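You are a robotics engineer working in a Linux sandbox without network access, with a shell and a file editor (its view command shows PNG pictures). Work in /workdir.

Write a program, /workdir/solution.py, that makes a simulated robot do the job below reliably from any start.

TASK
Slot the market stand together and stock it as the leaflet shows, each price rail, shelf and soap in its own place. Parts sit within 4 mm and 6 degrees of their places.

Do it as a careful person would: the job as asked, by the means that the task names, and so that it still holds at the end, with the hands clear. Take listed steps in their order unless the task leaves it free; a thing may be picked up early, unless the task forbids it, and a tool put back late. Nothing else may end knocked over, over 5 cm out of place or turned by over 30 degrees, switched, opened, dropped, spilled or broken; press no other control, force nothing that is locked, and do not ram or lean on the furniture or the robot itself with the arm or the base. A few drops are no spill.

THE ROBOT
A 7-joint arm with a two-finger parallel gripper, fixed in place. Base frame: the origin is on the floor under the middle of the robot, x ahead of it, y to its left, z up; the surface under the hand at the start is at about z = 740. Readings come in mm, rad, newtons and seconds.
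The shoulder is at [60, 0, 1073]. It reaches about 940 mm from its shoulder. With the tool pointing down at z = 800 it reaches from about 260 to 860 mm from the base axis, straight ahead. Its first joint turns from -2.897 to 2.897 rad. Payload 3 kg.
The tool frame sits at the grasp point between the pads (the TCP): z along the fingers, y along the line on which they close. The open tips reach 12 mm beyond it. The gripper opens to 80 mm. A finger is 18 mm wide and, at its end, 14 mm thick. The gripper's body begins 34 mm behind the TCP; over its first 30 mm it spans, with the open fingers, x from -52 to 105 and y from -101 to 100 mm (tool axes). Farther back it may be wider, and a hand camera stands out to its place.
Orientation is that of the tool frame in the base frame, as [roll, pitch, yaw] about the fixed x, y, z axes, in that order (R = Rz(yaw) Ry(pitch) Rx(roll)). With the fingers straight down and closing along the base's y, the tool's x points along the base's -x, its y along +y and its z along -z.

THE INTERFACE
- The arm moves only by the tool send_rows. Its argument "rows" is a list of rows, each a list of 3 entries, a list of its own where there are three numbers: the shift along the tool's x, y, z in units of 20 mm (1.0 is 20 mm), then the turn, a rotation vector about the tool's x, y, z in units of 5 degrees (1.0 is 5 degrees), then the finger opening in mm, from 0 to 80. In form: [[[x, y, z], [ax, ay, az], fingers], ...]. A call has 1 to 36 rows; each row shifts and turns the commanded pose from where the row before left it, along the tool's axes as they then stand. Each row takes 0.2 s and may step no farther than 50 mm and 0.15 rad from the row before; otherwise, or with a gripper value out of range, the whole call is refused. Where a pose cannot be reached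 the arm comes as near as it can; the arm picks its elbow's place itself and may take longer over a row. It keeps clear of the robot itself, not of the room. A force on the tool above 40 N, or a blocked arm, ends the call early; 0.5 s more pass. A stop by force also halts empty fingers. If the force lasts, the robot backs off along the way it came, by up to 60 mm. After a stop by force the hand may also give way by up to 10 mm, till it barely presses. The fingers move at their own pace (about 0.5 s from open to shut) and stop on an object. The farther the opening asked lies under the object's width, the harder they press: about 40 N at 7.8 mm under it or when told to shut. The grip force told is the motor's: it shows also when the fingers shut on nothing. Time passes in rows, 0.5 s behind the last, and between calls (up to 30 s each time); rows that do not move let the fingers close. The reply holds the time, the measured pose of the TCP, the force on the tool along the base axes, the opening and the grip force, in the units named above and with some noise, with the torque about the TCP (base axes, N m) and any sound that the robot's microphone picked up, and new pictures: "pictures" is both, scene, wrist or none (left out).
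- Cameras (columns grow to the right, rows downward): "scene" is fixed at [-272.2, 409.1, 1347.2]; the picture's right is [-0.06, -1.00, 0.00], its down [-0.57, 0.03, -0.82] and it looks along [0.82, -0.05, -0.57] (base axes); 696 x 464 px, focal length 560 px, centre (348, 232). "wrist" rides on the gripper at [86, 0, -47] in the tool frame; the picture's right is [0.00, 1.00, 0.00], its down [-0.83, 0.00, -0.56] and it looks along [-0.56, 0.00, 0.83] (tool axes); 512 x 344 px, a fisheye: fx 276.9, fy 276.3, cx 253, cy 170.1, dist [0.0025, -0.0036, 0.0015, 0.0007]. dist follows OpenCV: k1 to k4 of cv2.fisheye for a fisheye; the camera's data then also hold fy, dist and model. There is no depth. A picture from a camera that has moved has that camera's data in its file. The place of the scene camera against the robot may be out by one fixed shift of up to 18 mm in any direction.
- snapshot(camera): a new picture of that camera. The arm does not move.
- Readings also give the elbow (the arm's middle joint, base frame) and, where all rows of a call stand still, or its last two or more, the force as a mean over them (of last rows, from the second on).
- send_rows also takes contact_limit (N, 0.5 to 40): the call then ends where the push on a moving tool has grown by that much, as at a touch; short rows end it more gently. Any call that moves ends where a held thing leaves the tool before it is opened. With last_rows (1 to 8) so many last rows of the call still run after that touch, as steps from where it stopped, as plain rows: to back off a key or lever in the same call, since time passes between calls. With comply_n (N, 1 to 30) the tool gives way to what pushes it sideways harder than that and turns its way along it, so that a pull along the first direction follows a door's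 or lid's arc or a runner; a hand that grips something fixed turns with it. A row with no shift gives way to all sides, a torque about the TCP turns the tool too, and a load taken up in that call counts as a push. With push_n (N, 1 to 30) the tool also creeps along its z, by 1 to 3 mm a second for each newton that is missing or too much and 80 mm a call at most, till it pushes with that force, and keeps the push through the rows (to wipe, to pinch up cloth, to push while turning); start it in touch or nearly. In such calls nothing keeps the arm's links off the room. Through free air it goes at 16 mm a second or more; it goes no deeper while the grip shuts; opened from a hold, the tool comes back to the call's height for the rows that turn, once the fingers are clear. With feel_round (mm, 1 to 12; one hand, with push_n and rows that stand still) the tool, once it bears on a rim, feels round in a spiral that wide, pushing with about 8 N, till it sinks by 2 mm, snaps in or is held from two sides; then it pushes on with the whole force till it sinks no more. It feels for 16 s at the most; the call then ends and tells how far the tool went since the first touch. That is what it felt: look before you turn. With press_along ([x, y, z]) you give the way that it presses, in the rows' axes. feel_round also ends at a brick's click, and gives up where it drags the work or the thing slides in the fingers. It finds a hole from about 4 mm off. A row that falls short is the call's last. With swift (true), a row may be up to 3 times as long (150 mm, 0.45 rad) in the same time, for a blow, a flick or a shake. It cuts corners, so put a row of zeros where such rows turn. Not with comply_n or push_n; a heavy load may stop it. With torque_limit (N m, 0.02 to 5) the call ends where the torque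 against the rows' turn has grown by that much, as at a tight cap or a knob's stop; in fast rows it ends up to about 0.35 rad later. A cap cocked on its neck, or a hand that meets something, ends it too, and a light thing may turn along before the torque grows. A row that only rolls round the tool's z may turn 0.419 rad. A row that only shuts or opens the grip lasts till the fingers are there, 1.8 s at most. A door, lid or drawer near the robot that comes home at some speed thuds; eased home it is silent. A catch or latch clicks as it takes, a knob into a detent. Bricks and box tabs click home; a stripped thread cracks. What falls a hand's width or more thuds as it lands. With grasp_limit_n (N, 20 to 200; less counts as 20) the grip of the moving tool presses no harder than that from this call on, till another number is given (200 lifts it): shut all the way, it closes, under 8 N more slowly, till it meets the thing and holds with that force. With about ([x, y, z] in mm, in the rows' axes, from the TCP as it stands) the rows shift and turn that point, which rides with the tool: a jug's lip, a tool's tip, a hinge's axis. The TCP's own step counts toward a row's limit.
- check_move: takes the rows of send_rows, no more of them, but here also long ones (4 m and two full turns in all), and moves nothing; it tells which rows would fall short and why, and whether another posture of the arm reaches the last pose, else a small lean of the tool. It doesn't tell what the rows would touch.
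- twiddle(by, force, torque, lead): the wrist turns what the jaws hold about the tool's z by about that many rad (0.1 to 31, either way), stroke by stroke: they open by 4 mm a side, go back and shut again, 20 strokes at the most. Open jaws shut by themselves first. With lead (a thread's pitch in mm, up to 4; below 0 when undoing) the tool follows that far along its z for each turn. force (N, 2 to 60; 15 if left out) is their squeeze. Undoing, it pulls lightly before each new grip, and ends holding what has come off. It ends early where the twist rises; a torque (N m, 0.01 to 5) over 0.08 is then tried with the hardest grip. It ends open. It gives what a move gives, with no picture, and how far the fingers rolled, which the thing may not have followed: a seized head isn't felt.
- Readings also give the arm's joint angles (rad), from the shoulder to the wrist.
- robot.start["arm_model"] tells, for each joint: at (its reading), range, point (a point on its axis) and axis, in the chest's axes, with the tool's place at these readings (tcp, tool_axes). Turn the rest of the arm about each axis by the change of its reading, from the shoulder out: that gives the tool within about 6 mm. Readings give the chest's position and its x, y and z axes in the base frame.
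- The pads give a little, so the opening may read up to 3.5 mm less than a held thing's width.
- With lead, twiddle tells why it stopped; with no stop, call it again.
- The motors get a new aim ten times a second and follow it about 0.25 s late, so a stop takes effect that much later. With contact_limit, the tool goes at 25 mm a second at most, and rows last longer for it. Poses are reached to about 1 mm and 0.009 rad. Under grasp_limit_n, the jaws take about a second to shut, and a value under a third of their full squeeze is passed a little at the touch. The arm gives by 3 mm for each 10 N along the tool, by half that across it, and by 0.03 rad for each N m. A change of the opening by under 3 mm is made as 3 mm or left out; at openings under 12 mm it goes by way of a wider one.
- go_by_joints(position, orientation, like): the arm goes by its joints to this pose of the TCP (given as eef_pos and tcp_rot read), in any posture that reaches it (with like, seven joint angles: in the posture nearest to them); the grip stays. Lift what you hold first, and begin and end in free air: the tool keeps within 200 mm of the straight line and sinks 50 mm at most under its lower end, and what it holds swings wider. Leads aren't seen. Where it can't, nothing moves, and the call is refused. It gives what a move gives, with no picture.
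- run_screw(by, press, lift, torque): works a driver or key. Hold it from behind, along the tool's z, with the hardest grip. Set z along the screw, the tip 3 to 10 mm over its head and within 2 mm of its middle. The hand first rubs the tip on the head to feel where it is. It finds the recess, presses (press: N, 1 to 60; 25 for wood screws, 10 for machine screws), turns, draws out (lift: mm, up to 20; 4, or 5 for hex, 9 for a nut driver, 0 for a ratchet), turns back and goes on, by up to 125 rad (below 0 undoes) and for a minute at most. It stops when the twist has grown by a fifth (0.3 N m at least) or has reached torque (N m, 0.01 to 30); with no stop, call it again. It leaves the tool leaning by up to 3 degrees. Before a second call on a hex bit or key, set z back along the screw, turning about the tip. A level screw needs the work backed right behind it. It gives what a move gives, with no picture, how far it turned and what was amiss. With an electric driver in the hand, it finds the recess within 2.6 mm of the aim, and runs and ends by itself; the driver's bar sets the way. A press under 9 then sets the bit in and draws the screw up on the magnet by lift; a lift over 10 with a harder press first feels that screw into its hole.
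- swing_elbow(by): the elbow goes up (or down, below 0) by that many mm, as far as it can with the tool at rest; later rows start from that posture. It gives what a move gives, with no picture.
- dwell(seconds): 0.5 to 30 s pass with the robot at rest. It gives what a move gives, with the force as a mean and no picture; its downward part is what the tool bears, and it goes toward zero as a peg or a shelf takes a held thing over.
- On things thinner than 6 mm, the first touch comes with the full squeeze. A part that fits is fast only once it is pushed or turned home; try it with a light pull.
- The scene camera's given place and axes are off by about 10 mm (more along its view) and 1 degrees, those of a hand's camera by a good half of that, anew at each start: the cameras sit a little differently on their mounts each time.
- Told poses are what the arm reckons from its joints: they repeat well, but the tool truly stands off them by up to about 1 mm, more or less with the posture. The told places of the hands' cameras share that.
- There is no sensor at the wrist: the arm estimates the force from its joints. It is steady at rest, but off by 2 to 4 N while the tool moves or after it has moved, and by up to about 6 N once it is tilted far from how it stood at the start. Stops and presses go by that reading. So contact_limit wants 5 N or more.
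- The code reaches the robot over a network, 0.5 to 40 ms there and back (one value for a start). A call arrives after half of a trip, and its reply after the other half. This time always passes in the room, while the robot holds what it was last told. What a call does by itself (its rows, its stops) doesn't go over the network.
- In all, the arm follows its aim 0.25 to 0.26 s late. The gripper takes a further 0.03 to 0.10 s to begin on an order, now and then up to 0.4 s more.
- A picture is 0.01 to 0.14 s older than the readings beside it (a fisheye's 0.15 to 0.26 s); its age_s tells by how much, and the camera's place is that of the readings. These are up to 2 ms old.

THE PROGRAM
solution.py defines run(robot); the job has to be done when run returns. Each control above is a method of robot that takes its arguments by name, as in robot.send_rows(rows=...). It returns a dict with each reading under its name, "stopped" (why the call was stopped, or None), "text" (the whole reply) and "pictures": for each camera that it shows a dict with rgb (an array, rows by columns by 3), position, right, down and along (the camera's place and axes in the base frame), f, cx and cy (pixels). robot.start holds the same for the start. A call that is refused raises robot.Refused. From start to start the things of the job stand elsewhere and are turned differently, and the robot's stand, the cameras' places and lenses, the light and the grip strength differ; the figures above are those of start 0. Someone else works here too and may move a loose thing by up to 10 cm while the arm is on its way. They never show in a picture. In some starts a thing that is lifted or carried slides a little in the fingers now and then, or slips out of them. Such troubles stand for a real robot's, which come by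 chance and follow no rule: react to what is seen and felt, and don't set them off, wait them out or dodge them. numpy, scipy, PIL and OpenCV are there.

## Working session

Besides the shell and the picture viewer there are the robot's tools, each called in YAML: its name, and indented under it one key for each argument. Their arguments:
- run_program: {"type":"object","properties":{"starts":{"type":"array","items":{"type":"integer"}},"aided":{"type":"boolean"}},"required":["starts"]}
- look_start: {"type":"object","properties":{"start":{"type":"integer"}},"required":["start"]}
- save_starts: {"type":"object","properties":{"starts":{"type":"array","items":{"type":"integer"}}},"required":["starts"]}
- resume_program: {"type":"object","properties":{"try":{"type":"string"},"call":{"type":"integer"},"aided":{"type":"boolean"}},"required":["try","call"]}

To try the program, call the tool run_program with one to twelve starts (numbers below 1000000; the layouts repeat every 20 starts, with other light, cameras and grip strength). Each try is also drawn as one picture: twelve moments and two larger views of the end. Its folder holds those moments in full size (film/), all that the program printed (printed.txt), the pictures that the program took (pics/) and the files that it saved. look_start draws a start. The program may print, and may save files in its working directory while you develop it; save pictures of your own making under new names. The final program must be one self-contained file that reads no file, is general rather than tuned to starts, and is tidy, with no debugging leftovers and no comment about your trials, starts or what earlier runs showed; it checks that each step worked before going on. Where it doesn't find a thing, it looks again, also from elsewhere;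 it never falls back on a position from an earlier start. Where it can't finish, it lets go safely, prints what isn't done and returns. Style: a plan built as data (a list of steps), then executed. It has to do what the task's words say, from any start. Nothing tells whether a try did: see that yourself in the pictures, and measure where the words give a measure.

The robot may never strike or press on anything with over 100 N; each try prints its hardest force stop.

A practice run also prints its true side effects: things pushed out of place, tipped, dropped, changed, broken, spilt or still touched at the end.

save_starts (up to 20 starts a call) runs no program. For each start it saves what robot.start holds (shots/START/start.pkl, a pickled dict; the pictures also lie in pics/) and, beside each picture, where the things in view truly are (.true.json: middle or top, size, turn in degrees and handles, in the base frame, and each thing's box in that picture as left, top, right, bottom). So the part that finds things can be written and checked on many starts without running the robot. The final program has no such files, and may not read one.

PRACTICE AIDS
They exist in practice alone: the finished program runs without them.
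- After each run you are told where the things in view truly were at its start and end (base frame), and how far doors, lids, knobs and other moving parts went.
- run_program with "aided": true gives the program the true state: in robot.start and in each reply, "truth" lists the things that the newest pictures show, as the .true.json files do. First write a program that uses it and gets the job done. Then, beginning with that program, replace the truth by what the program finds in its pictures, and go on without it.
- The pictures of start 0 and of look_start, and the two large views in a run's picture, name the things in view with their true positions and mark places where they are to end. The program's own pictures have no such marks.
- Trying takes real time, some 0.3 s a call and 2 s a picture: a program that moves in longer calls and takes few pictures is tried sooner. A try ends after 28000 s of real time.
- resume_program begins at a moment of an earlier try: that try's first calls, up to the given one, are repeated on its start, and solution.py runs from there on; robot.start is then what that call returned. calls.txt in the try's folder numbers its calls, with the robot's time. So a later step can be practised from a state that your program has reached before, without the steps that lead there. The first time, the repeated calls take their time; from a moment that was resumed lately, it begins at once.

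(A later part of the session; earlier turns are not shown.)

```bash
cd /workdir; cat src/h_hand.py
```

```text
# ---------------------------------------------------------------- measuring, taking and putting

NUDGES = (0, 0, 4, -4)
SEATED = spread_of(1, 1, 1, 0.7, 0.7, 0.7)


def in_place(thing, T):
    """Whether the pose T is, with some margin, as good as the thing's own."""
    off = untwist(inv(thing.T) @ T) * [1, 1, 1, 1, 1, not thing.shape.round]
    return np.linalg.norm(off[:3]) < 3.2 and np.linalg.norm(off[3:]) < np.radians(4.5)


class Handler(Bench):
    """Takes parts and puts them down, by eye and by feel."""

    def stand(self):
        return [thing for thing in self.besides() if thing.seat is not None]

    def loose(self, families=LOOSE):
        return [thing for thing in self.besides() if thing.family in families and thing.seat is None]

    def fit_stand(self, views, parts, sigma, span=np.zeros(6), T=None):
        shape = joined([(part.shape, part.seat) for part in parts])
        T = self.base.T if T is None else T
        others = [Thing(t.kind, t.shape, t.T if t.seat is None else T @ t.seat) for t in self.besides(*parts)]
        if self.held:
            others += [Thing("held", self.held.shape, view.tool @ self.hold) for view in views]
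        return fit_widely(views, shape, T, sigma, span, others)

    def move_stand(self, T):
        for part in self.stand():
            part.T = T @ part.seat

    def measure_stand(self, views):
        """Note where the stand is now; False if it has been moved."""
        known = self.base.T
        fit = self.fit_stand(views, self.stand(), RESTING * [0.6, 0.6, 1, 1, 1, 0.3])
        if fit.share < 0.75 or not fit.good:
            fit = self.find_stand()
        self.move_stand(upright(fit.T, self.table))
        return gap(known, fit.T) < 8 and turn_between(known, fit.T) < 3

    def find_stand(self):
        """Look for the stand from farther off."""
        shape = joined([(part.shape, part.seat) for part in self.stand()])
        known, near, views = self.base.T, self.base.T[:2, 3], []
        for turns in ((-30, 30), (0, 70)):
            views += [self.look_at(self.base.middle, turn, 65, 400) for turn in turns]
            found = search(views, shape, pose(z=self.table), near - 135, near + 135, self.on_table, 3)
            best = best_of(self.fit_stand(views, self.stand(), RESTING, ASTRAY, turned_like(T, known))
                           for T in (known, *(T for _, T in found)))
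            if best.good and best.share > 0.68:
                return best
        raise Trouble("the stand can't be made out")

    def measure(self, thing, views, span=ASTRAY):
        """Note where a thing at rest is now; False if the views don't show it there."""
        fit = fit_widely(views, thing.shape, thing.T, RESTING if thing.level else LEANING, span, self.besides(thing))
        if fit.good and fit.share > 0.63:
            thing.T = fit.T
            return True
        return False

    def measure_hold(self, view):
        """Note how the held part sits between the fingers, where it may have slid or swung."""
        sigma = spread_of(1.5, 0.3, 1.5, 1.0 if self.held.family == "shelf" else 0.2, 1.5, 0.2)
        hand = Thing("hand", hand_shape(round(view.opening)), np.eye(4))
        views = [view.from_tool(), self.scene().from_tool()]

        def swung(angle):
            return fit_widely(views, self.held.shape, pose(pitch=angle) @ self.hold, sigma,
                              spread_of(12, 0, 12, 0, 10, 0), [hand], np.eye(4))

        fit = swung(0)
        if not fit.good:
            fit = best_of(swung(angle) for angle in range(-90, 91, 18))
            fit.share -= 0.15
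        if fit.good:
            self.hold = fit.T

    def fit_freely(self, thing, views, starts):
        """The best fit of a thing near one of the poses, either way round; None if none is good."""
        shape, others = thing.shape, self.besides(thing)
        sigma, solid = spread_of(5, 5, 5, *[300 / shape.radius] * 3), [t for t in others if t.family != "rack"]

        def possible(fit):
            return (fit.count and clearance(shape, fit.T, solid) > -3.5 and overlap(shape, fit.T, solid) < 0.2
                    and shape.lowest(fit.T) > self.table - 6 and self.room(shape, fit.T, thing) < 15)

        fits = filter(possible, (fit_edges(views, shape, T, sigma, others) for start in starts for T in flips(shape, start)))
        fits = [fit_widely(views, shape, right_end_up(views, shape, fit.T), sigma, 2 * sigma, others)
                for fit in sorted(fits, key=lambda fit: -fit.merit)[:3]]
        fits = [fit for fit in fits if fit.good and possible(fit)]
        return best_of(fits) if fits else None

    def guesses(self, thing, views, near, far):
        """Poses that a lost thing may have: lying anyhow, or level within `far` of a point."""
        shape, faded = thing.shape, [unexplained(view, self.besides(thing)) for view in views]
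        rests = [(shape, self.rest(thing.kind))]
        if shape.under:
            rests = [(side, side.laid(pose(roll=roll), self.table + z))
                     for side, roll in ((shape, 0), (shape.under, 180)) for z in (0, 14, 26, 42, 64, 100)]
        found = [T for side in dict.fromkeys(side for side, _ in rests)
                 for T in search_freely(faded, side, self.table, self.on_table)]
        if thing.kind == "tin":
            blots = search(faded, SHAPES["blot"], pose(z=self.table), near - far, near + far, lambda at: self.on_table(at, 5), 3)
            turns = [np.eye(4), *(pose(yaw=yaw, roll=90) for yaw in range(0, 180, 20))]
            found += [T @ shape.laid(turn, 0) for score, T in blots if score > 0.4 for turn in turns]
        return found + [T for side, rest in rests
                        for _, T in search(views if shape.under else faded, side, rest, near - far, near + far, self.on_table, 3)]

    def find_again(self, thing):
        """Look for a thing that may lie anyhow, round where it was last known and then all over the table."""
        bearing, last = bearing_of(self.base.middle), np.r_[thing.middle[:2], self.table + 20]
        nearby = (self.look_at(last, turn, 65, 400) for turn in (-50, 0, 50))
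        all_over = (self.look_down(radius, bearing + turn) for turn in (35, 5, -25) for radius in (400, 720))
        for looks, near, far in ((nearby, last, 200), (all_over, self.base.middle, 600)):
            views = list(looks)
            starts = self.guesses(thing, views, near[:2], far)
            if starts:
                fit = self.fit_freely(thing, views, starts)
                thing.T = fit.T if fit else starts[0]
                views = [self.look_at(thing.middle, turn, 58, 170 + thing.shape.radius) for turn in (65, 0, -65)]
                fit = self.fit_freely(thing, views, [thing.T, *self.guesses(thing, views, thing.T[:2, 3], 60)])
                if fit and fit.share > 0.65:
                    return self.note_pose(thing, views, fit)
        thing.T, thing.level = pose(*last[:2]), False     # on the floor, for all that is known
        raise Trouble(f"the {thing.kind} is nowhere to be seen")

    def note_pose(self, thing, views, fit):
        """Note a thing's pose: squarely at rest if the views bear that out, else as fitted."""
        heights = {0.0, 20.0, REST_HEIGHT.get(thing.family, 0.0) * (fit.T[2, 2] > 0.9)}
        square = best_of(fit_edges(views, thing.shape, squared(thing.shape, fit.T, self.table + height), RESTING,
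                                   self.besides(thing)) for height in heights)
        thing.level = square.merit > fit.merit - 0.15 * abs(fit.merit) - 5
        thing.T, self.close_views = square.T if thing.level else fit.T, {thing: views}

    def take(self, thing, move):
        """Look at a thing from just before it, grip it and lift it."""
        grip, thing.T, self.aim = move.grip, move.start, move.start @ move.grip.T
        self.straighten_arm()
        views, self.close_views = self.close_views.get(thing, []), {}
        if not views and not thing.level:
            views = [self.look_at(thing.middle, turn, 55, 250) for turn in (-40, 40)]
        for span, places in ((ASTRAY, ((85, 0), (32, 50), (32, 25))), (0 * ASTRAY, ((32, 0), (20, 25)))):
            hovers = [nearest_reached(raised(backed(thing.T @ grip.T, back), up)) for back, up in places]
            self.travel(max(hovers, key=lambda tool: min(self.hand_room(tool), 6)))
            if span.any():
                self.arm.grip(grip.opening)
            views.append(self.picture())
            if not self.measure(thing, views, span):
                self.find_again(thing)
                raise Trouble(f"the {thing.kind} isn't where it was")
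        seen = thing.T @ grip.T
        goal = raised(seen, max(0.0, self.table + 0.5 - hand_shape(round(grip.opening)).lowest(seen)))
        if self.arm_room(goal, grip.opening, thing, floor=-3.0) < grip.least - 2:
            raise Trouble(f"the {thing.kind} has been moved")
        self.arm.line(backed(goal, 22))
        if not self.arm.feel(goal, 3.0) and gap(self.arm.tool, goal) > 2.5:
            raise Trouble(f"the fingers met something on their way to the {thing.kind}")
        self.arm.settle(goal)
        if not -5 < self.arm.grip(0, 25 if thing.family in GOODS else 200) - grip.width < 4:
            self.arm.grip(grip.opening)
            self.arm.back_off(20)
            raise Trouble(f"the fingers missed the {thing.kind}")
        if thing.level and self.in_slot(thing.shape, thing.T):
            self.slots.append(upright(thing.T, self.table + RACK_FLOOR) @ pose(yaw=90 * (thing.kind == "panel")))
        slide = (inv(seen) @ self.arm.tool)[:3, 3] * [1, 0, 1]
        self.held, self.hold, self.grasp = thing, inv(grip.T @ pose(*slide)), grip
        self.arm.least_opening = grip.width / 2
        if not self.arm.rise(30, 6.0):
            raise Trouble(f"the {thing.kind} didn't come up")

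    def in_slot(self, shape, T):
        return abs(shape.lowest(T) - self.table - RACK_FLOOR) < 2

    def lower(self, goal, entry):
        """Feel the held part down to the pose `goal`, from `entry` above it; True once it is there."""
        tool = goal @ inv(self.hold)
        if gap(self.arm.tool, tool) > entry + 20:
            self.travel(raised(tool, entry + 8))
        if self.arm.settle(raised(tool, entry + 2)):
            self.arm.feel(raised(tool, -4), 1.5)
            if self.arm.tool[2, 3] - tool[2, 3] > 1.8:
                self.arm.feel_round()
            if self.arm.tool[2, 3] - tool[2, 3] < max(2.8, min(entry / 3, 6.0)):
                return True
        self.arm.rise(max(8.0, tool[2, 3] + entry + 8 - self.arm.tool[2, 3]), 6.0)
        return False

    def hover(self, goal, height):
        """Bring the held part that high over the pose `goal`, and measure its hold there."""
        self.aim = goal @ inv(self.hold)
        if reach_margin(self.aim) < -12 or self.arm_room(self.aim, self.grasp.width, floor=-3.0) < -2:
            raise Trouble(f"the {self.held.kind} has shifted in the fingers")
        tool = nearest_reached(raised(self.aim, height))
        if gap(self.arm.tool, tool) > 60 or turn_between(self.arm.tool, tool) > 30:
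            self.travel(tool)
        elif not self.arm.feel(tool, 5.0, 12.0):
            self.arm.rise(10)
        view = self.picture()
        self.measure_hold(view)
        return view

    def let_go(self):
        self.arm.rise(0.7)
        thing, self.held = self.held, None
        thing.T = self.arm.tool @ self.hold
        self.arm.grip(self.grasp.opening)
        self.arm.back_off(20)
        self.arm.rise(25)

    def insert(self, step, seat):
        """Bring the held part over its seat, measure both, and feel it home."""
        entry = ENTRY[self.held.family]
        guides = [part for part in self.stand() if part.kind in step.guides]
        for height, nudge in [(50, None), *((8, nudge) for nudge in NUDGES)]:
            view = self.hover(self.base.T @ seat, entry + height)
            if not self.measure_stand([view]):
                raise Trouble("the stand has been moved")
            if nudge is not None:
                fit = self.fit_stand([view], guides, spread_of(1, 1, 0.3, 0.1, 0.1, 0.3))
                if self.lower((fit.T if fit.good else self.base.T) @ pose(nudge) @ seat, entry):
                    return self.let_go()
        raise Trouble(f"the {step.kind} doesn't go in")

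    def set_down(self, spot):
        """Stand the held part on something level, or in a slot."""
        thing, slotted = self.held, self.in_slot(self.held.shape, spot)
        entry, across = 18.0 if slotted else 4.0, np.eye(3)[np.argmin(thing.shape.high - thing.shape.low)]
        self.hover(spot, entry + 45)
        for nudge in NUDGES:
            self.hover(spot, entry + 8)
            if self.lower(spot @ pose(*nudge * across), entry):
                self.let_go()
                thing.T = squared(thing.shape, thing.T, thing.shape.lowest(spot))
                thing.level = spot[2, 2] > 0.99 or not slotted
                return
        raise Trouble(f"the {thing.kind} can't be set down there")

    def sits(self, thing, views):
        """Whether a part shows in its seat, in these views or further ones; if not, note where it shows."""
        for turn in (None, -45, 50):
            if turn is not None:
                views = [*views[-2:], self.look_at(thing.middle, turn, 50, 230)]
            fit = fit_edges(views, thing.shape, thing.T, SEATED, self.besides(thing), (3, 2, 2, 2))
            if fit.good and fit.share > 0.7 and in_place(thing, fit.T):
                return True
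        fit = fit_widely(views, thing.shape, thing.T, 4 * SEATED, 8 * SEATED, self.besides(thing))
        if fit.good and in_place(thing, fit.T):
            return True
        thing.T, thing.seat, thing.level = fit.T, None, False
        if not fit.good or fit.share < 0.7:
            with suppress(Trouble):
                self.find_again(thing)
        return False

    def drag(self, thing, tip, opening, distance):
        """Hook the fingers in at `tip`, a pose on the thing, and draw it that far toward the robot."""
        pull = -distance * tip[:3, 1]
        grip = Grip(np.eye(4), 0, opening, least=-1.0)
        cost, goal = min(((hand_cost(self, T, grip, 0), T) for T in hook_poses(tip)), key=lambda way: way[0])
        if cost == np.inf:
            raise Trouble(f"the {thing.kind} is out of reach")
        self.arm.grip(opening)
        self.travel(raised(goal, 25))
        self.arm.settle(raised(goal, 18))
        if not self.arm.feel(goal, 1.0, 6.0):
            self.arm.rise(1.2)
        self.arm.feel(shifted(self.arm.tool, pull), 3.0, 25.0)
        self.arm.line(shifted(self.arm.tool, 3 * tip[:3, 1] + 35 * UP), 8.0)
```

```bash
cd /workdir; cat src/i_job.py; cat dev/x3.py; cat dev/resume.py
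```

```text
# ---------------------------------------------------------------- doing the job


# The ways in which a part can rest on the bare table, besides the right way up.
LYING = {"panel": (pose(pitch=90), pose(pitch=-90)), "shelf": (pose(roll=180),),
         "soap": (pose(roll=90), pose(pitch=90))}
# How far short of the right way up a part may be let go, to settle or topple by itself.
TIP = {"shelf": 70.0, **dict.fromkeys(GOODS, 15.0)}
SEAT_SPARE = -1.3                     # at a seat, whose surroundings are well known, the hand needs less room


class Builder(Handler):
    """Carries out the plan, and makes way where a part can't go to its seat as things stand."""

    def __init__(self, robot):
        super().__init__(robot)
        self.plan = []

    def to_do(self):
        return [step for step in self.plan if step.thing is None]

    def in_its_turn(self, thing):
        """The bench as it will be when a thing's step has come, and the place of the thing's seat then."""
        earlier = list(itertools.takewhile(lambda step: step.kind != thing.kind, self.to_do()))
        bench, gone = copy.copy(self), {step.kind for step in earlier}
        bench.things = [other for other in self.things if other.seat is not None or other.kind not in gone]
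        bench.things += [Thing(step.kind, SHAPES[step.kind], self.base.T @ step.seat, step.seat) for step in earlier]
        seat = self.base.T @ self.to_do()[len(earlier)].seat
        return bench, Place(bench, thing, seat, *bench.loose(ENTRY), spare=SEAT_SPARE)

    def needed_space(self, thing):
        """The stand's parts that are still to come, and the hand where it will take and put them."""
        space = []
        for step in self.to_do():
            part = Thing(step.kind, SHAPES[step.kind], self.base.T @ step.seat)
            if part.family not in LOOSE:
                space += [part, *(Thing("hand", hand_shape(30), other.T @ turn @ grip.T)
                                  for other in (part, *self.loose(ENTRY)) if other.kind == step.kind and other is not thing
                                  for grip in usual_grips(step.kind) for turn in turns_of(step.kind))]
        return space

    def table_spots(self, thing, rest, others):
        """Poses on the bare table for a thing that lies like `rest`, the near and roomy ones first."""
        shape, turn = thing.shape, 360 if thing.shape.round and rest[2, 2] > 0.5 else 20
        points = np.vstack([apply(other.T, other.shape.skin) for other in others])
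        foot = apply(rest, lattice(shape.low, shape.high, 25))
        taken = cKDTree(points[points[:, 2] < foot[:, 2].max() + 10, :2])
        spots = np.array([(*point, yaw) for point in lattice(SHOULDER[:2] - 900, SHOULDER[:2] + 900, 15)
                          if self.on_table(point, 25) for yaw in range(0, 360, turn)])
        feet = apply_each(turned_to(np.eye(4), spots), np.unique(foot * [1, 1, 0], axis=0))[..., :2]
        room = taken.query(feet, distance_upper_bound=50)[0].min(1).clip(max=50) * self.on_table(feet, 15).all(1)
        awkward = (abs(np.linalg.norm(spots[:, :2] - SHOULDER[:2], axis=1) - 560) - 130).clip(min=0)
        cost = 0.5 * np.linalg.norm(spots[:, :2] - thing.middle[:2], axis=1) - 8 * room + 3 * awkward
        cost += 200 * ~self.on_table(spots[:, :2], 70)
        spots, chosen = spots[room > 14][np.argsort(cost[room > 14])], []
        while len(spots) and len(chosen) < 60:
            chosen.append(turned_to(rest, spots[:1])[0])
            near = np.linalg.norm(spots[:, :2] - spots[0, :2], axis=1) < 50
            spots = spots[~near | (abs(wrap(spots[:, 2] - spots[0, 2])) > 30)]
        return chosen

    def free_spots(self, thing, avoid=()):
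        """Poses in which a thing can be left: on a rack, in a slot or on the table."""
        shape, others, spots = thing.shape, [*self.besides(thing), *avoid], []
        if thing.family == "sign":
            spots += [self.panel_rack.T @ pose(0, y, 20, 90) for y in (0, -30, 30, -55, 55)]
        if thing.family == "shelf":
            racks = [rack for rack in self.things if rack.kind == "rack" and rack is not self.panel_rack]
            inner_first = sorted(racks, key=lambda rack: -sum(gap(rack.T, other.T) < 40 for other in racks))
            spots += [rack.T @ shape.laid(pose(roll=roll), rack.shape.high[2] + 1) for roll in (0, 180) for rack in inner_first]
        if thing.family == "panel":
            spots += [slot @ pose(yaw=turn) for slot in self.slots for turn in (90, -90)]
        if thing.family in ("rail", "sign"):
            spots += [slot @ pose(x) @ shape.laid(pose(pitch=turn), 0)
                      for slot in self.slots for x in (0, -50, 50) for turn in (90, -90)]
        spots = [T for T in spots if clearance(shape, T, [other for other in others if other.family != "rack"]) > 14]
        for turn in (*[np.eye(4)] * (thing.family != "panel"), *LYING.get(thing.family, [pose(roll=90)])):
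            spots += self.table_spots(thing, shape.laid(turn, self.table), others)
        return spots

    def shift(self, thing, grips, keep_clear=()):
        """Move a thing toward a spot from which it can go to its seat in its turn; False if there is no way."""
        start, (later, seat) = Place(self, thing, thing.T), self.in_its_turn(thing)
        if not start.allows(grips):
            return False
        tip = TIP.get(thing.family, 0.0) * (thing.T[2, 2] < 0.8)
        for avoid in ([*keep_clear, *self.needed_space(thing)], keep_clear):
            spots = [Place(self, thing, T, spare=1.5, tip=tip * (T[2, 2] > 0.9 or tip < 20))
                     for T in self.free_spots(thing, avoid)]
            move = route(start, spots, grips,
                         lambda T: link(Place(later, thing, T, spare=2.0), seat, usual_grips(thing.kind)))
            if move:
                self.take(thing, move)
                self.set_down(move.end)
                if move.end[2] @ move.rest[2] < 0.8:
                    thing.T = move.rest
                    self.find_again(thing)
                return True
        return False

    def set_aside(self, thing, keep_clear=()):
        return any(self.shift(thing, grips(thing.kind), keep_clear) for grips in (usual_grips, all_grips))

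    def look_at_far_goods(self):
        """Measure more closely the goods that the survey saw only from afar."""
        for thing in self.loose(GOODS):
            if not reachable(thing.kind, toward_robot(thing.T, 1), 20):
                with suppress(Trouble):
                    self.find_again(thing)

    def fetch_stranded(self):
        """Fetch one of the goods that the stand would cut off; False if none needs it or can be had yet."""
        for thing in self.loose(GOODS):
            later = self.in_its_turn(thing)[0]
            if not Place(later, thing, thing.T, *later.loose(GOODS), spare=2.0).allows(usual_grips(thing.kind)):
                if self.set_aside(thing):
                    return True
        return False

    def clear_way(self, thing, goal, grips):
        """Set aside a thing that keeps the hand from another or from its seat; False if none can be."""
        for families in (LOOSE, ENTRY):
            loose = [other for other in self.loose(families) if other is not thing]
            start, end = Place(self, thing, thing.T, *loose), Place(self, thing, goal, *loose, spare=SEAT_SPARE)
            move = link(start, end, grips) or link(start, start, grips)
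            if move:
                tools = [backed(T @ move.grip.T, by) for T in (move.start, move.end) for by in (0, 20)]
                arm = [Thing("hand", hand_shape(round(move.grip.opening)), tool) for tool in tools]
                arm += [Thing("arm", FOREARM_SHAPE, forearm_pose(tool)) for tool in tools]
                room = {other: clearance(other.shape, other.T, arm) for other in loose}
                return any(self.set_aside(other, arm) for other in sorted(room, key=room.get) if room[other] < 6)
        return False

    def draw_shelf_nearer(self, shelf):
        """Slide a shelf along its bars until the hand can reach down on it."""
        if not self.measure(shelf, [self.look_at(shelf.middle)]):
            self.find_again(shelf)
        T, others = toward_robot(shelf.T), [thing for thing in self.besides(shelf) if thing.family != "rack"]
        distance = 5
        while (not reachable(shelf.kind, T @ pose(y=-distance), 14)
               and clearance(shelf.shape, T @ pose(y=-distance - 5), others) > 5 and distance < 110):
            distance += 5
        pocket = min(POCKETS[shelf.kind.split()[0]], key=abs)
        self.drag(shelf, T @ pose(pocket, -3, POCKET_FLOOR + 1.1), 0, distance + 6)
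        shelf.T = T @ pose(y=-distance)

    def place_base(self):
        """Choose the stand's front, and draw the base nearer if a seat is out of reach."""
        def pull_needed(T):
            along = toward_robot(T)[:3, 1]
            return next((d for d in range(0, 70, 5) if all(
                reachable(step.kind, shifted(T, -d * along) @ step.seat, 10) for step in self.plan)), 70)

        def cost(T):
            aside = abs(wrap(yaw_of(T) + 90 - bearing_of(T[:3, 3])))
            blocked = sum(not Place(self, Thing(step.kind, SHAPES[step.kind], T), T @ step.seat, *self.loose(), spare=SEAT_SPARE)
                          .allows(usual_grips(step.kind)) for step in self.plan)
            return aside / 5 + pull_needed(T) + 5 * blocked + 500 * (aside > 115)

        self.move_stand(min((self.base.T @ pose(yaw=turn) for turn in (0, 180)), key=cost))
        distance = pull_needed(self.base.T)
        if distance:
            T = toward_robot(self.base.T)
            after = Thing("base", self.base.shape, shifted(self.base.T, -distance * T[:3, 1]))
            for thing in self.loose():
                if clearance(thing.shape, thing.T, [after]) < 8:
                    self.set_aside(thing, [after])
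            self.measure_stand([self.look_at(self.base.middle)])
            T = toward_robot(self.base.T)
            depth = apply(inv(T) @ self.base.T, self.base.shape.skin)[:, 1].max()
            self.drag(self.base, T @ pose(0, depth + 13, 9), 80, distance + 7)
            self.move_stand(shifted(self.base.T, -distance * T[:3, 1]))
            self.measure_stand([self.look_at(self.base.middle)])

    def put_in(self, step, thing, move):
        seat = inv(self.base.T) @ move.end
        self.take(thing, move)
        self.insert(step, seat)
        step.thing, thing.seat, thing.T = thing, seat, self.base.T @ seat
        self.check([step], [self.look_at(thing.middle, 25, 55, 260)])

    def attempt(self, step):
        """Put a step's part in its seat, or do the next thing that this needs."""
        if step.kind in self.missing:
            self.find_kit([])
        if len(self.stand()) == 1:
            self.place_base()
        if step.kind.split()[-1] not in GOODS and self.fetch_stranded():
            return
        part = Thing(step.kind, SHAPES[step.kind], self.base.T @ step.seat)
        in_seat = [thing for thing in self.loose(ENTRY) if clearance(part.shape, part.T, [thing]) < 1]
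        if any(self.set_aside(thing, [part]) for thing in in_seat if thing.kind != step.kind):
            return
        things = [thing for thing in in_seat or self.loose(ENTRY) if thing.kind == step.kind]
        seats = {thing: Place(self, thing, part.T, spare=SEAT_SPARE) for thing in things}
        for grips in (usual_grips(step.kind), all_grips(step.kind)):
            moves = {thing: link(Place(self, thing, thing.T), seats[thing], grips) for thing in things}
            for thing in sorted(filter(moves.get, things), key=lambda thing: moves[thing].cost):
                return self.put_in(step, thing, moves[thing])
            for thing in things:
                if thing.family == "shelf" and thing.level and thing.T[2, 2] > 0.9 and not reachable(thing.kind, toward_robot(thing.T), 4):
                    return self.draw_shelf_nearer(thing)
                seat_free = seats[thing].allows(usual_grips(step.kind))
                if seat_free and self.shift(thing, grips) or self.clear_way(thing, part.T, grips):
                    return
        for thing in things:
            self.find_again(thing)
        raise Trouble(f"the {step.kind} can't be reached" if things else f"no {step.kind} is to be seen")

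    def check(self, steps, views):
        """Take back the steps whose parts the views don't show in their seats."""
        self.measure_stand(views)
        for step in steps:
            if not self.sits(step.thing, views):
                print(f"The {step.kind} doesn't sit right.")
                step.thing = None

    def put_back(self):
        """Leave the held part where it came from, or else wherever its hold allows."""
        thing, grip = self.held, Grip(inv(self.hold), self.grasp.width, self.grasp.opening, least=0.5)
        for T in [thing.T] * thing.level + self.free_spots(thing):
            cost, spot = Place(self, thing, T).way(grip)
            if cost < np.inf:
                return self.set_down(spot)
        self.lay_down()
        self.find_again(thing)

    def lay_down(self):
        """Lower the held part until it meets something, and let go."""
        self.arm.feel(raised(self.arm.tool, self.table - self.held.shape.lowest(self.arm.tool @ self.hold) - 5), 4.0, 6.0)
        self.let_go()

    def recover(self):
        """Get the hand free after trouble, and see where its part has gone."""
        thing = self.held
        if thing and self.arm.empty:
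            self.held, thing.T = None, self.arm.tool @ self.hold
            self.arm.grip(self.grasp.opening)
            self.arm.rise(40)
            return self.find_again(thing)
        if self.aim is not None:
            self.shunned.append(self.aim)
        self.arm.rise(20, 6.0)
        if thing:
            self.put_back()

    def carry_out(self):
        """Do the first step that isn't done, until all are and a last look confirms it."""
        troubled, tries = False, {step: 0 for step in self.plan}
        while troubled or self.to_do():
            step = next(iter(self.to_do()), self.plan[-1])
            tries[step] += 1
            if tries[step] > 20:
                raise Trouble(f"the {step.kind} can't be put in place")
            try:
                if troubled:
                    self.recover()
                else:
                    self.attempt(step)
                troubled, self.aim = False, None
                if not self.to_do():
                    self.check(self.plan, [self.look_at(self.base.middle + 90 * UP, turn, 55, 330) for turn in (-25, 25)])
            except Trouble as trouble:
                print(f"{step.kind}: {trouble}")
                troubled = True

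    def withdraw(self):
        """Set down what is still held, and take the hand clear."""
        if self.held and not self.arm.empty:
            self.lay_down()
        self.held, self.arm.least_opening = None, -np.inf
        self.arm.rise(60)
< truncated lines 273-284 >
        builder.withdraw()
    undone = [f"{step.kind} ({step.place})" for step in builder.to_do()]
    if builder.plan and not undone:
        print("The stand is built and stocked.")
    else:
        print("Not done:", ", ".join(undone) or "the whole stand")

def experiment(b):
    """Lay one tin on its rim and turn another over; then look for them."""
    tins=b.loose(('tin',))
    def lay(t,turn,tip=0.,want=None):
        start=Place(b,t,t.T)
        for T in b.table_spots(t,t.shape.laid(turn,b.table),b.besides(t)):
            m=link(start,Place(b,t,T,spare=1.5,tip=tip),all_grips('tin'))
            if m and (want is None or want(T)): b.take(t,m); b.set_down(m.end); return True
        P('NO WAY')
    lay(tins[0],pose(roll=90),15.)
    lay(tins[1],pose(roll=90),15.,lambda T:any(link(Place(b,tins[1],T,spare=1.5),Place(b,tins[1],U,spare=1.5,tip=15.),all_grips('tin')) for U in b.table_spots(tins[1],tins[1].shape.laid(pose(roll=180),b.table),b.besides(tins[1]))[:6])) and lay(tins[1],pose(roll=180),15.)
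    for t in tins[:2]:
        P('TRUE',_d(t.T).round(1)); t.T=shifted(upright(t.T,b.table),[25,20,0])
        try: b.find_again(t)
        except Trouble as e: print(e)
        P('FOUND',_d(t.T).round(1),t.level)

_S={'things': [('base', [[0.6882252347839222, 0.7254970890407593, 0.0, 605.9332851484747], [-0.7254970890407593, 0.6882252347839222, 0.0, 390.33231695617445], [0.0, 0.0, 1.0, 739.8], [0.0, 0.0, 0.0, 1.0]], [[1.0, 0.0, 0.0, 0.0], [0.0, 1.0, 0.0, 0.0], [0.0, 0.0, 1.0, 0.0], [0.0, 0.0, 0.0, 1.0]], None), ('rack', [[0.49134034503084156, 0.8709676603324451, 0.0, 794.6412026069822], [-0.8709676603324451, 0.49134034503084156, -0.0, 245.70955384759063], [-0.0, 0.0, 1.0, 739.8], [0.0, 0.0, 0.0, 1.0]], None, [[[-45.0, -100.0, 0.0], [45.0, 100.0, 20.0]]]), ('panel', [[0.6882252347839221, 0.7254970890407592, -7.446093670674052e-19, 539.8636626092183], [-0.7254970890407594, 0.6882252347839222, 2.1841628225969543e-18, 459.98003750408736], [-2.097062726257411e-18, 9.629840431082181e-19, 0.9999999999999999, 744.8], [0.0, 0.0, 0.0, 1.0]], [[1.0, -1.194490621442486e-16, -2.097062726257411e-18, -95.99999999999994], [-1.194490621442486e-16, 0.9999999999999999, 9.629840431082181e-19, 1.1368683772161603e-13], [-2.097062726257411e-18, 9.629840431082181e-19, 0.9999999999999999, 5.0], [0.0, 0.0, 0.0, 1.0]], None), ('panel', [[0.6882252347839221, 0.7254970890407592, 0.0, 672.0029076877312], [-0.7254970890407592, 0.6882252347839221, 0.0, 320.6845964082615], [0.0, 0.0, 0.9999999999999998, 744.8], [0.0, 0.0, 0.0, 1.0]], [[0.9999999999999998, 2.829012880302034e-18, 0.0, 95.99999999999997], [2.829012880302034e-18, 0.9999999999999998, 0.0, -1.1368683772161603e-13], [0.0, 0.0, 0.9999999999999998, 5.0], [0.0, 0.0, 0.0, 1.0]], None), ('rack', [[0.6324066685453286, 0.7746365635440914, 0.0, 726.6900036747289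], [-0.7746365635440914, 0.6324066685453286, -0.0, 105.76907362807837], [-0.0, 0.0, 1.0, 739.8], [0.0, 0.0, 0.0, 1.0]], None, [[[-120.0, -15.0, 0.0], [120.0, 15.0, 12.0]]]), ('sign', [[-0.688225234783922, -0.7254970890407593, 0.0, 662.522058093654], [0.7254970890407593, -0.6882252347839218, 0.0, 444.0138852693204], [0.0, 0.0, 0.9999999999999998, 899.8], [0.0, 0.0, 0.0, 1.0]], [[-0.9999999999999998, -1.7577668152887456e-16, 0.0, 2.842170943040401e-14], [1.477217225503244e-16, -0.9999999999999998, 0.0, 78.0], [0.0, 0.0, 0.9999999999999998, 160.0], [0.0, 0.0, 0.0, 1.0]], None), ('rack', [[-0.6319516513460015, -0.7750078130967852, 0.0, 675.6037191265118], [0.7750078130967852, -0.6319516513460015, 0.0, 64.26586235782375], [0.0, 0.0, 1.0, 739.8], [0.0, 0.0, 0.0, 1.0]], None, [[[-120.0, -15.0, 0.0], [120.0, 15.0, 12.0]]]), ('tin rail', [[-0.6882252347839222, -0.7254970890407596, 0.0, 547.1680209361731], [0.7254970890407595, -0.6882252347839222, 0.0, 334.58607293867675], [0.0, 0.0, 1.0, 761.8], [0.0, 0.0, 0.0, 1.0]], [[-1.0000000000000002, -1.7698135065473357e-16, 0.0, -8.526512829121202e-14], [1.4653521866478644e-16, -1.0000000000000002, 0.0, -81.00000000000011], [0.0, 0.0, 1.0, 22.0], [0.0, 0.0, 0.0, 1.0]], None), ('rack', [[-0.6319434557914724, -0.7750144957885184, 0.0, 700.9219135092725], [0.7750144957885184, -0.6319434557914724, 0.0, 85.16902236260901], [0.0, 0.0, 1.0, 739.8], [0.0, 0.0, 0.0, 1.0]], None, [[[-120.0, -15.0, 0.0], [120.0, 15.0, 12.0]]]), ('soap rail', [[-0.6882252347839221, -0.7254970890407594, 0.0, 584.8938695662927], [0.7254970890407594, -0.6882252347839221, 0.0, 370.37378514744074], [0.0, 0.0, 0.9999999999999998, 801.8], [0.0, 0.0, 0.0, 1.0]], [[-1.0, -1.6324760239953351e-16, 0.0, -5.684341886080802e-14], [1.6026924233046223e-16, -1.0, 0.0, -29.0], [0.0, 0.0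, 0.9999999999999998, 62.0], [0.0, 0.0, 0.0, 1.0]], None), ('rack', [[-0.6313743839819355, -0.775478166843807, 0.0, 650.2739646678489], [0.775478166843807, -0.6313743839819355, 0.0, 43.15346105135172], [0.0, 0.0, 1.0, 739.8], [0.0, 0.0, 0.0, 1.0]], None, [[[-120.0, -15.0, 0.0], [120.0, 15.0, 12.0]]]), ('candle rail', [[-0.6882252347839221, -0.7254970890407594, 0.0, 622.6197181964122], [0.7254970890407594, -0.6882252347839221, 0.0, 406.16149735620473], [0.0, 0.0, 1.0, 841.8], [0.0, 0.0, 0.0, 1.0]], [[-1.0, -1.784140400105036e-16, 0.0, 0.0], [1.4510867046386604e-16, -1.0, 0.0, 23.000000000000114], [0.0, 0.0, 1.0, 102.0], [0.0, 0.0, 0.0, 1.0]], None), ('rack', [[-0.766398625166784, -0.6423652756356489, 0.0, 361.2920202843694], [0.6423652756356489, -0.766398625166784, 0.0, 543.2123013731622], [0.0, 0.0, 1.0, 739.8], [0.0, 0.0, 0.0, 1.0]], None, [[[-62.0, -40.0, 0.0], [62.0, 40.0, 13.0]]]), ('candle shelf', [[-0.688225234783922, -0.7254970890407594, 0.0, 634.2276716210644], [0.7254970890407593, -0.6882252347839221, 0.0, 417.1731011127474], [0.0, 0.0, 0.9999999999999998, 875.8], [0.0, 0.0, 0.0, 1.0]], [[-0.9999999999999999, -1.3086655133970911e-16, 0.0, 0.0], [1.371319323784865e-16, -1.0, 0.0, 39.0], [0.0, 0.0, 0.9999999999999998, 136.0], [0.0, 0.0, 0.0, 1.0]], None), ('rack', [[-0.7657084378770052, -0.6431878327238135, 0.0, 463.56193596730606], [0.6431878327238135, -0.7657084378770052, 0.0, 666.1129169192651], [0.0, 0.0, 1.0, 739.8], [0.0, 0.0, 0.0, 1.0]], None, [[[-62.0, -40.0, 0.0], [62.0, 40.0, 13.0]]]), ('soap shelf', [[0.6882252347839221, 0.7254970890407592, 0.0, 596.5018229909449], [-0.7254970890407592, 0.6882252347839221, 0.0, 381.3853889039835], [0.0, 0.0, 0.9999999999999998, 835.8], [0.0, 0.0, 0.0, 1.0]], [[0.9999999999999998, -1.6465742137024737e-18, 0.0, -2.842170943040401e-14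], [-1.6465742137024737e-18, 0.9999999999999998, 0.0, -13.0], [0.0, 0.0, 0.9999999999999998, 96.0], [0.0, 0.0, 0.0, 1.0]], None), ('rack', [[0.7667504161135174, 0.6419453242993115, 0.0, 412.4818164482891], [-0.6419453242993115, 0.7667504161135174, -0.0, 604.7479946134263], [-0.0, 0.0, 1.0000000000000002, 739.8], [0.0, 0.0, 0.0, 1.0]], None, [[[-62.0, -40.0, 0.0], [62.0, 40.0, 13.0]]]), ('tin shelf', [[0.6882252347839222, 0.7254970890407593, 0.0, 558.7759743608252], [-0.7254970890407593, 0.6882252347839222, 0.0, 345.5976766952195], [0.0, 0.0, 1.0, 795.8], [0.0, 0.0, 0.0, 1.0]], [[1.0, 1.675607178131953e-17, 0.0, -8.526512829121202e-14], [1.675607178131953e-17, 1.0, 0.0, -65.00000000000011], [0.0, 0.0, 1.0, 56.0], [0.0, 0.0, 0.0, 1.0]], None), ('green soap', [[0.6882252347839223, 0.7254970890407594, 0.0, 555.2083089039095], [-0.7254970890407594, 0.6882252347839223, 0.0, 424.91521424642906], [0.0, 0.0, 1.0, 840.1999999999999], [0.0, 0.0, 0.0, 1.0]], [[1.0000000000000002, 5.920140164372733e-18, 0.0, -60.00000000000003], [5.920140164372733e-18, 1.0000000000000002, 0.0, -13.0], [0.0, 0.0, 1.0, 100.39999999999998], [0.0, 0.0, 0.0, 1.0]], None), ('pink soap', [[0.6882252347839222, 0.7254970890407593, 0.0, 596.5018229909449], [-0.7254970890407593, 0.6882252347839222, 0.0, 381.3853889039835], [0.0, 0.0, 1.0, 840.1999999999999], [0.0, 0.0, 0.0, 1.0]], [[1.0, 1.5086539566732097e-17, 0.0, 0.0], [1.5086539566732097e-17, 1.0, 0.0, -13.0], [0.0, 0.0, 1.0, 100.39999999999998], [0.0, 0.0, 0.0, 1.0]], None), ('blue soap', [[0.6882252347839223, 0.7254970890407594, 0.0, 637.7953370779802], [-0.7254970890407594, 0.6882252347839224, 0.0, 337.8555635615379], [0.0, 0.0, 1.0, 840.1999999999999], [0.0, 0.0, 0.0, 1.0]], [[1.0000000000000002, -2.3990414448733666e-17, 0.0, 60.0], [-2.3990414448733666e-17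, 1.0000000000000002, 0.0, -13.0], [0.0, 0.0, 1.0, 100.39999999999998], [0.0, 0.0, 0.0, 1.0]], None), ('candle', [[0.6882252347839221, 0.7254970890407592, 0.0, 605.3222117601397], [-0.7254970890407592, 0.6882252347839221, 0.0, 447.64397885245927], [0.0, 0.0, 1.0, 880.1999999999999], [0.0, 0.0, 0.0, 1.0]], [[0.9999999999999999, -2.529390765344232e-17, 0.0, -41.999999999999986], [-2.529390765344232e-17, 0.9999999999999999, 0.0, 39.0], [0.0, 0.0, 1.0, 140.39999999999998], [0.0, 0.0, 0.0, 1.0]], None), ('candle', [[0.6882252347839223, 0.7254970890407595, 0.0, 663.1331314819892], [-0.7254970890407594, 0.6882252347839223, 0.0, 386.70222337303557], [0.0, 0.0, 1.0, 880.1999999999999], [0.0, 0.0, 0.0, 1.0]], [[1.0000000000000002, 2.624764751150498e-17, 0.0, 42.00000000000003], [2.624764751150498e-17, 1.0000000000000002, 0.0, 39.000000000000114], [0.0, 0.0, 1.0, 140.39999999999998], [0.0, 0.0, 0.0, 1.0]], None), ('tin', [[0.9999983111106883, -0.0018195876427547105, -0.0002586050684519518, 402.6245057367114], [0.0018196340327661191, 0.9999983283968745, 0.00017926361461987527, 386.78868925277453], [0.0002582784503089507, -0.0001797338784470772, 0.9999999504939863, 739.7171854625525], [0.0, 0.0, 0.0, 1.0]], None, None), ('tin', [[0.9999998232973266, -0.0005669817440145555, -0.0001787093103992697, 288.83222702211634], [0.0005670001032542621, 0.9999998339819366, 0.0001026985020914846, 467.86635501168377], [0.00017865105255448566, -0.00010279981214181082, 0.9999999787579998, 740.0297160677558], [0.0, 0.0, 0.0, 1.0]], None, None), ('tin', [[0.9999957764892572, 0.0029063614480523575, 8.171953980814634e-06, 223.71437759996434], [-0.0029063606874889475, 0.9999957723304329, -9.159047551350225e-05, 567.6050691580208], [-8.438114459534208e-06, 9.156633803435521e-05, 0.999999995772202, 739.8136692624049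], [0.0, 0.0, 0.0, 1.0]], None, None), ('leaflet', [[0.7329743462090873, 0.3501572297490496, -0.5832139592412308, 686.5068528481014], [-0.6802116198563751, 0.36744464370365415, -0.6342685440930051, 632.2427516419868], [-0.007794870860178065, 0.8616114833658878, 0.5075085139387386, 785.2319149001156], [0.0, 0.0, 0.0, 1.0]], None, None)], 'mount': [0.4985459612965221, 3.4165560024763377, 3.3524856946119312, -0.0012401768630499463, 0.0027180018558522257, -0.006258313124700962], 'scene_mount': [5.894999022417778, 3.1917158579675515, 13.424904536146187, -0.003343975412153392, 0.021826791234496105, 0.004874152021765433], 'tint': [-0.0978233814239502, 0.06406021118164062, 4.726423263549805], 'table': 739.8, 'outline': [[893.1504662879975, 785.2492406475587], [442.7148474544155, 829.5272493301795], [430.3711185697449, 820.7420359046597], [378.36393383336724, 770.5922973286679], [159.03743023873108, 557.6992685833831], [127.75787400348787, 521.4493652219844], [131.80859909781066, 512.1730799106408], [358.79821259594996, 277.3542071367378], [567.0002657952705, 72.5536852108716], [728.3809192238815, -85.65789083718828], [741.6203772230672, -97.12393830752764], [923.2191425018759, 75.74261100290573], [1131.3424999839403, 286.79686844171715], [1149.4163714819367, 346.281328352051], [1151.0432548506515, 359.19082048705155], [1145.42662127188, 379.57272232977317], [1125.1616624506476, 431.1794270126634], [1109.8578688812972, 466.61863109901356], [1098.6588920761471, 492.38785306316447], [1093.0350768558592, 505.19038558729596], [1084.4222105361187, 522.0690914044382], [1074.881591943788, 539.8004669706118], [1061.3028525273567, 564.8046160907653], [1046.5361074317489, 590.4834044887069], [1032.3385432311738, 612.8305615528674], [1025.881226241793, 622.384259827021], [980.5502519812676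, 689.0067542949922], [937.3215593760026, 742.5992681703431], [906.6107059395982, 777.2198425915678]], 'slots': [[[0.8709668021208196, -0.4913394669772281, 0.0015355109789210876, 781.87251850949], [0.4913413726860699, 0.8709661038628633, -0.0013043806623653678, 268.3494550253756], [-0.0006964843153675256, 0.0018905323264062266, 0.999997970396501, 744.404473843059], [0.0, 0.0, 0.0, 1.0]], [[0.8709668021208196, -0.4913394669772281, 0.0015355109789210876, 807.4221707923059], [0.4913413726860699, 0.8709661038628633, -0.0013043806623653678, 223.05921762450672], [-0.0006964843153675256, 0.0018905323264062266, 0.999997970396501, 744.3061661620859], [0.0, 0.0, 0.0, 1.0]], [[0.6324064412987991, 0.7746364331946947, 0.0006995507061489596, 726.6900036747289], [-0.77463628518923, 0.6324067930184535, -0.0005232708145276627, 105.76907362807837], [-0.00084774525599005, -0.0002109775266617667, 0.9999996184081593, 744.3306819905586], [0.0, 0.0, 0.0, 1.0]], [[0.6319516473201224, 0.7750077847625996, -0.00022137468796462481, 675.6037191265118], [-0.7750078081595597, 0.6319516564390506, -3.486625892675931e-05, 64.26586235782375], [0.00011287647865913572, 0.00019360090146612572, 0.9999999748887954, 744.068093058909], [0.0, 0.0, 0.0, 1.0]], [[0.6319434400830211, 0.7750144876555946, 0.00018016651356570949, 700.9219135092725], [-0.7750144765236975, 0.6319434637349735, -0.00014078828943396348, 85.16902236260901], [-0.0002229680146353246, -5.066142024996182e-05, 0.9999999738593413, 744.2892113307036], [0.0, 0.0, 0.0, 1.0]], [[0.6313743618021725, 0.7754781190702698, -0.0003195342492175847, 650.2739646678489], [-0.775478139601774, 0.631374412162112, 8.164998221213844e-05, 43.15346105135172], [0.00026506352339340447, 0.00019624011971195436, 0.9999999456155705, 743.709595468744], [0.0, 0.0, 0.0, 1.0]]],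 'lost': 'tin', 'at': [0.0, 0.0], 'until': 17}
def _run(robot):
    b=Builder(robot); b.mount[:]=_S['mount']; b.scene_mount[:]=_S['scene_mount']; b.tint=np.array(_S['tint']); b.table=_S['table']; b.outline=ConvexHull(_S['outline']); b.missing=[]
    for k,T,seat,bx in _S['things']:
        b.things.append(Thing(k,SHAPES[k] if k!='rack' else block(*np.diff(np.array(bx)[0],axis=0)[0]),np.array(T),None if seat is None else np.array(seat)))
    b.panel_rack=next(t for t in b.things if t.kind=='rack' and t.shape.high[2]==20); b.base=b.things[0]; b.plan=make_plan(('tin','soap','candle'),SOAPS); b.slots=[np.array(T) for T in _S['slots']]
    for s in b.plan:
        for t in b.things:
            if t.kind==s.kind and t.seat is not None and gap(t.seat,s.seat)<1: s.thing=t
    if 'experiment' in globals(): b.arm.opening=robot.start['opening']; experiment(b); b.carry_out(); return b.withdraw()
    lost=min((t for t in b.things if t.kind==_S['lost'] and t.seat is None),key=lambda t:t.level); lost.T=pose(*_S['at'],b.table)
    b.arm.opening=robot.start['opening']; att=b.attempt
    def attempt(step):
        if b.plan.index(step)>=_S['until']: raise SystemError('until')
        att(step)
    b.attempt=attempt
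    try: b.find_again(lost)
    except Trouble as e: print(e)
    b.carry_out(); b.withdraw()
```

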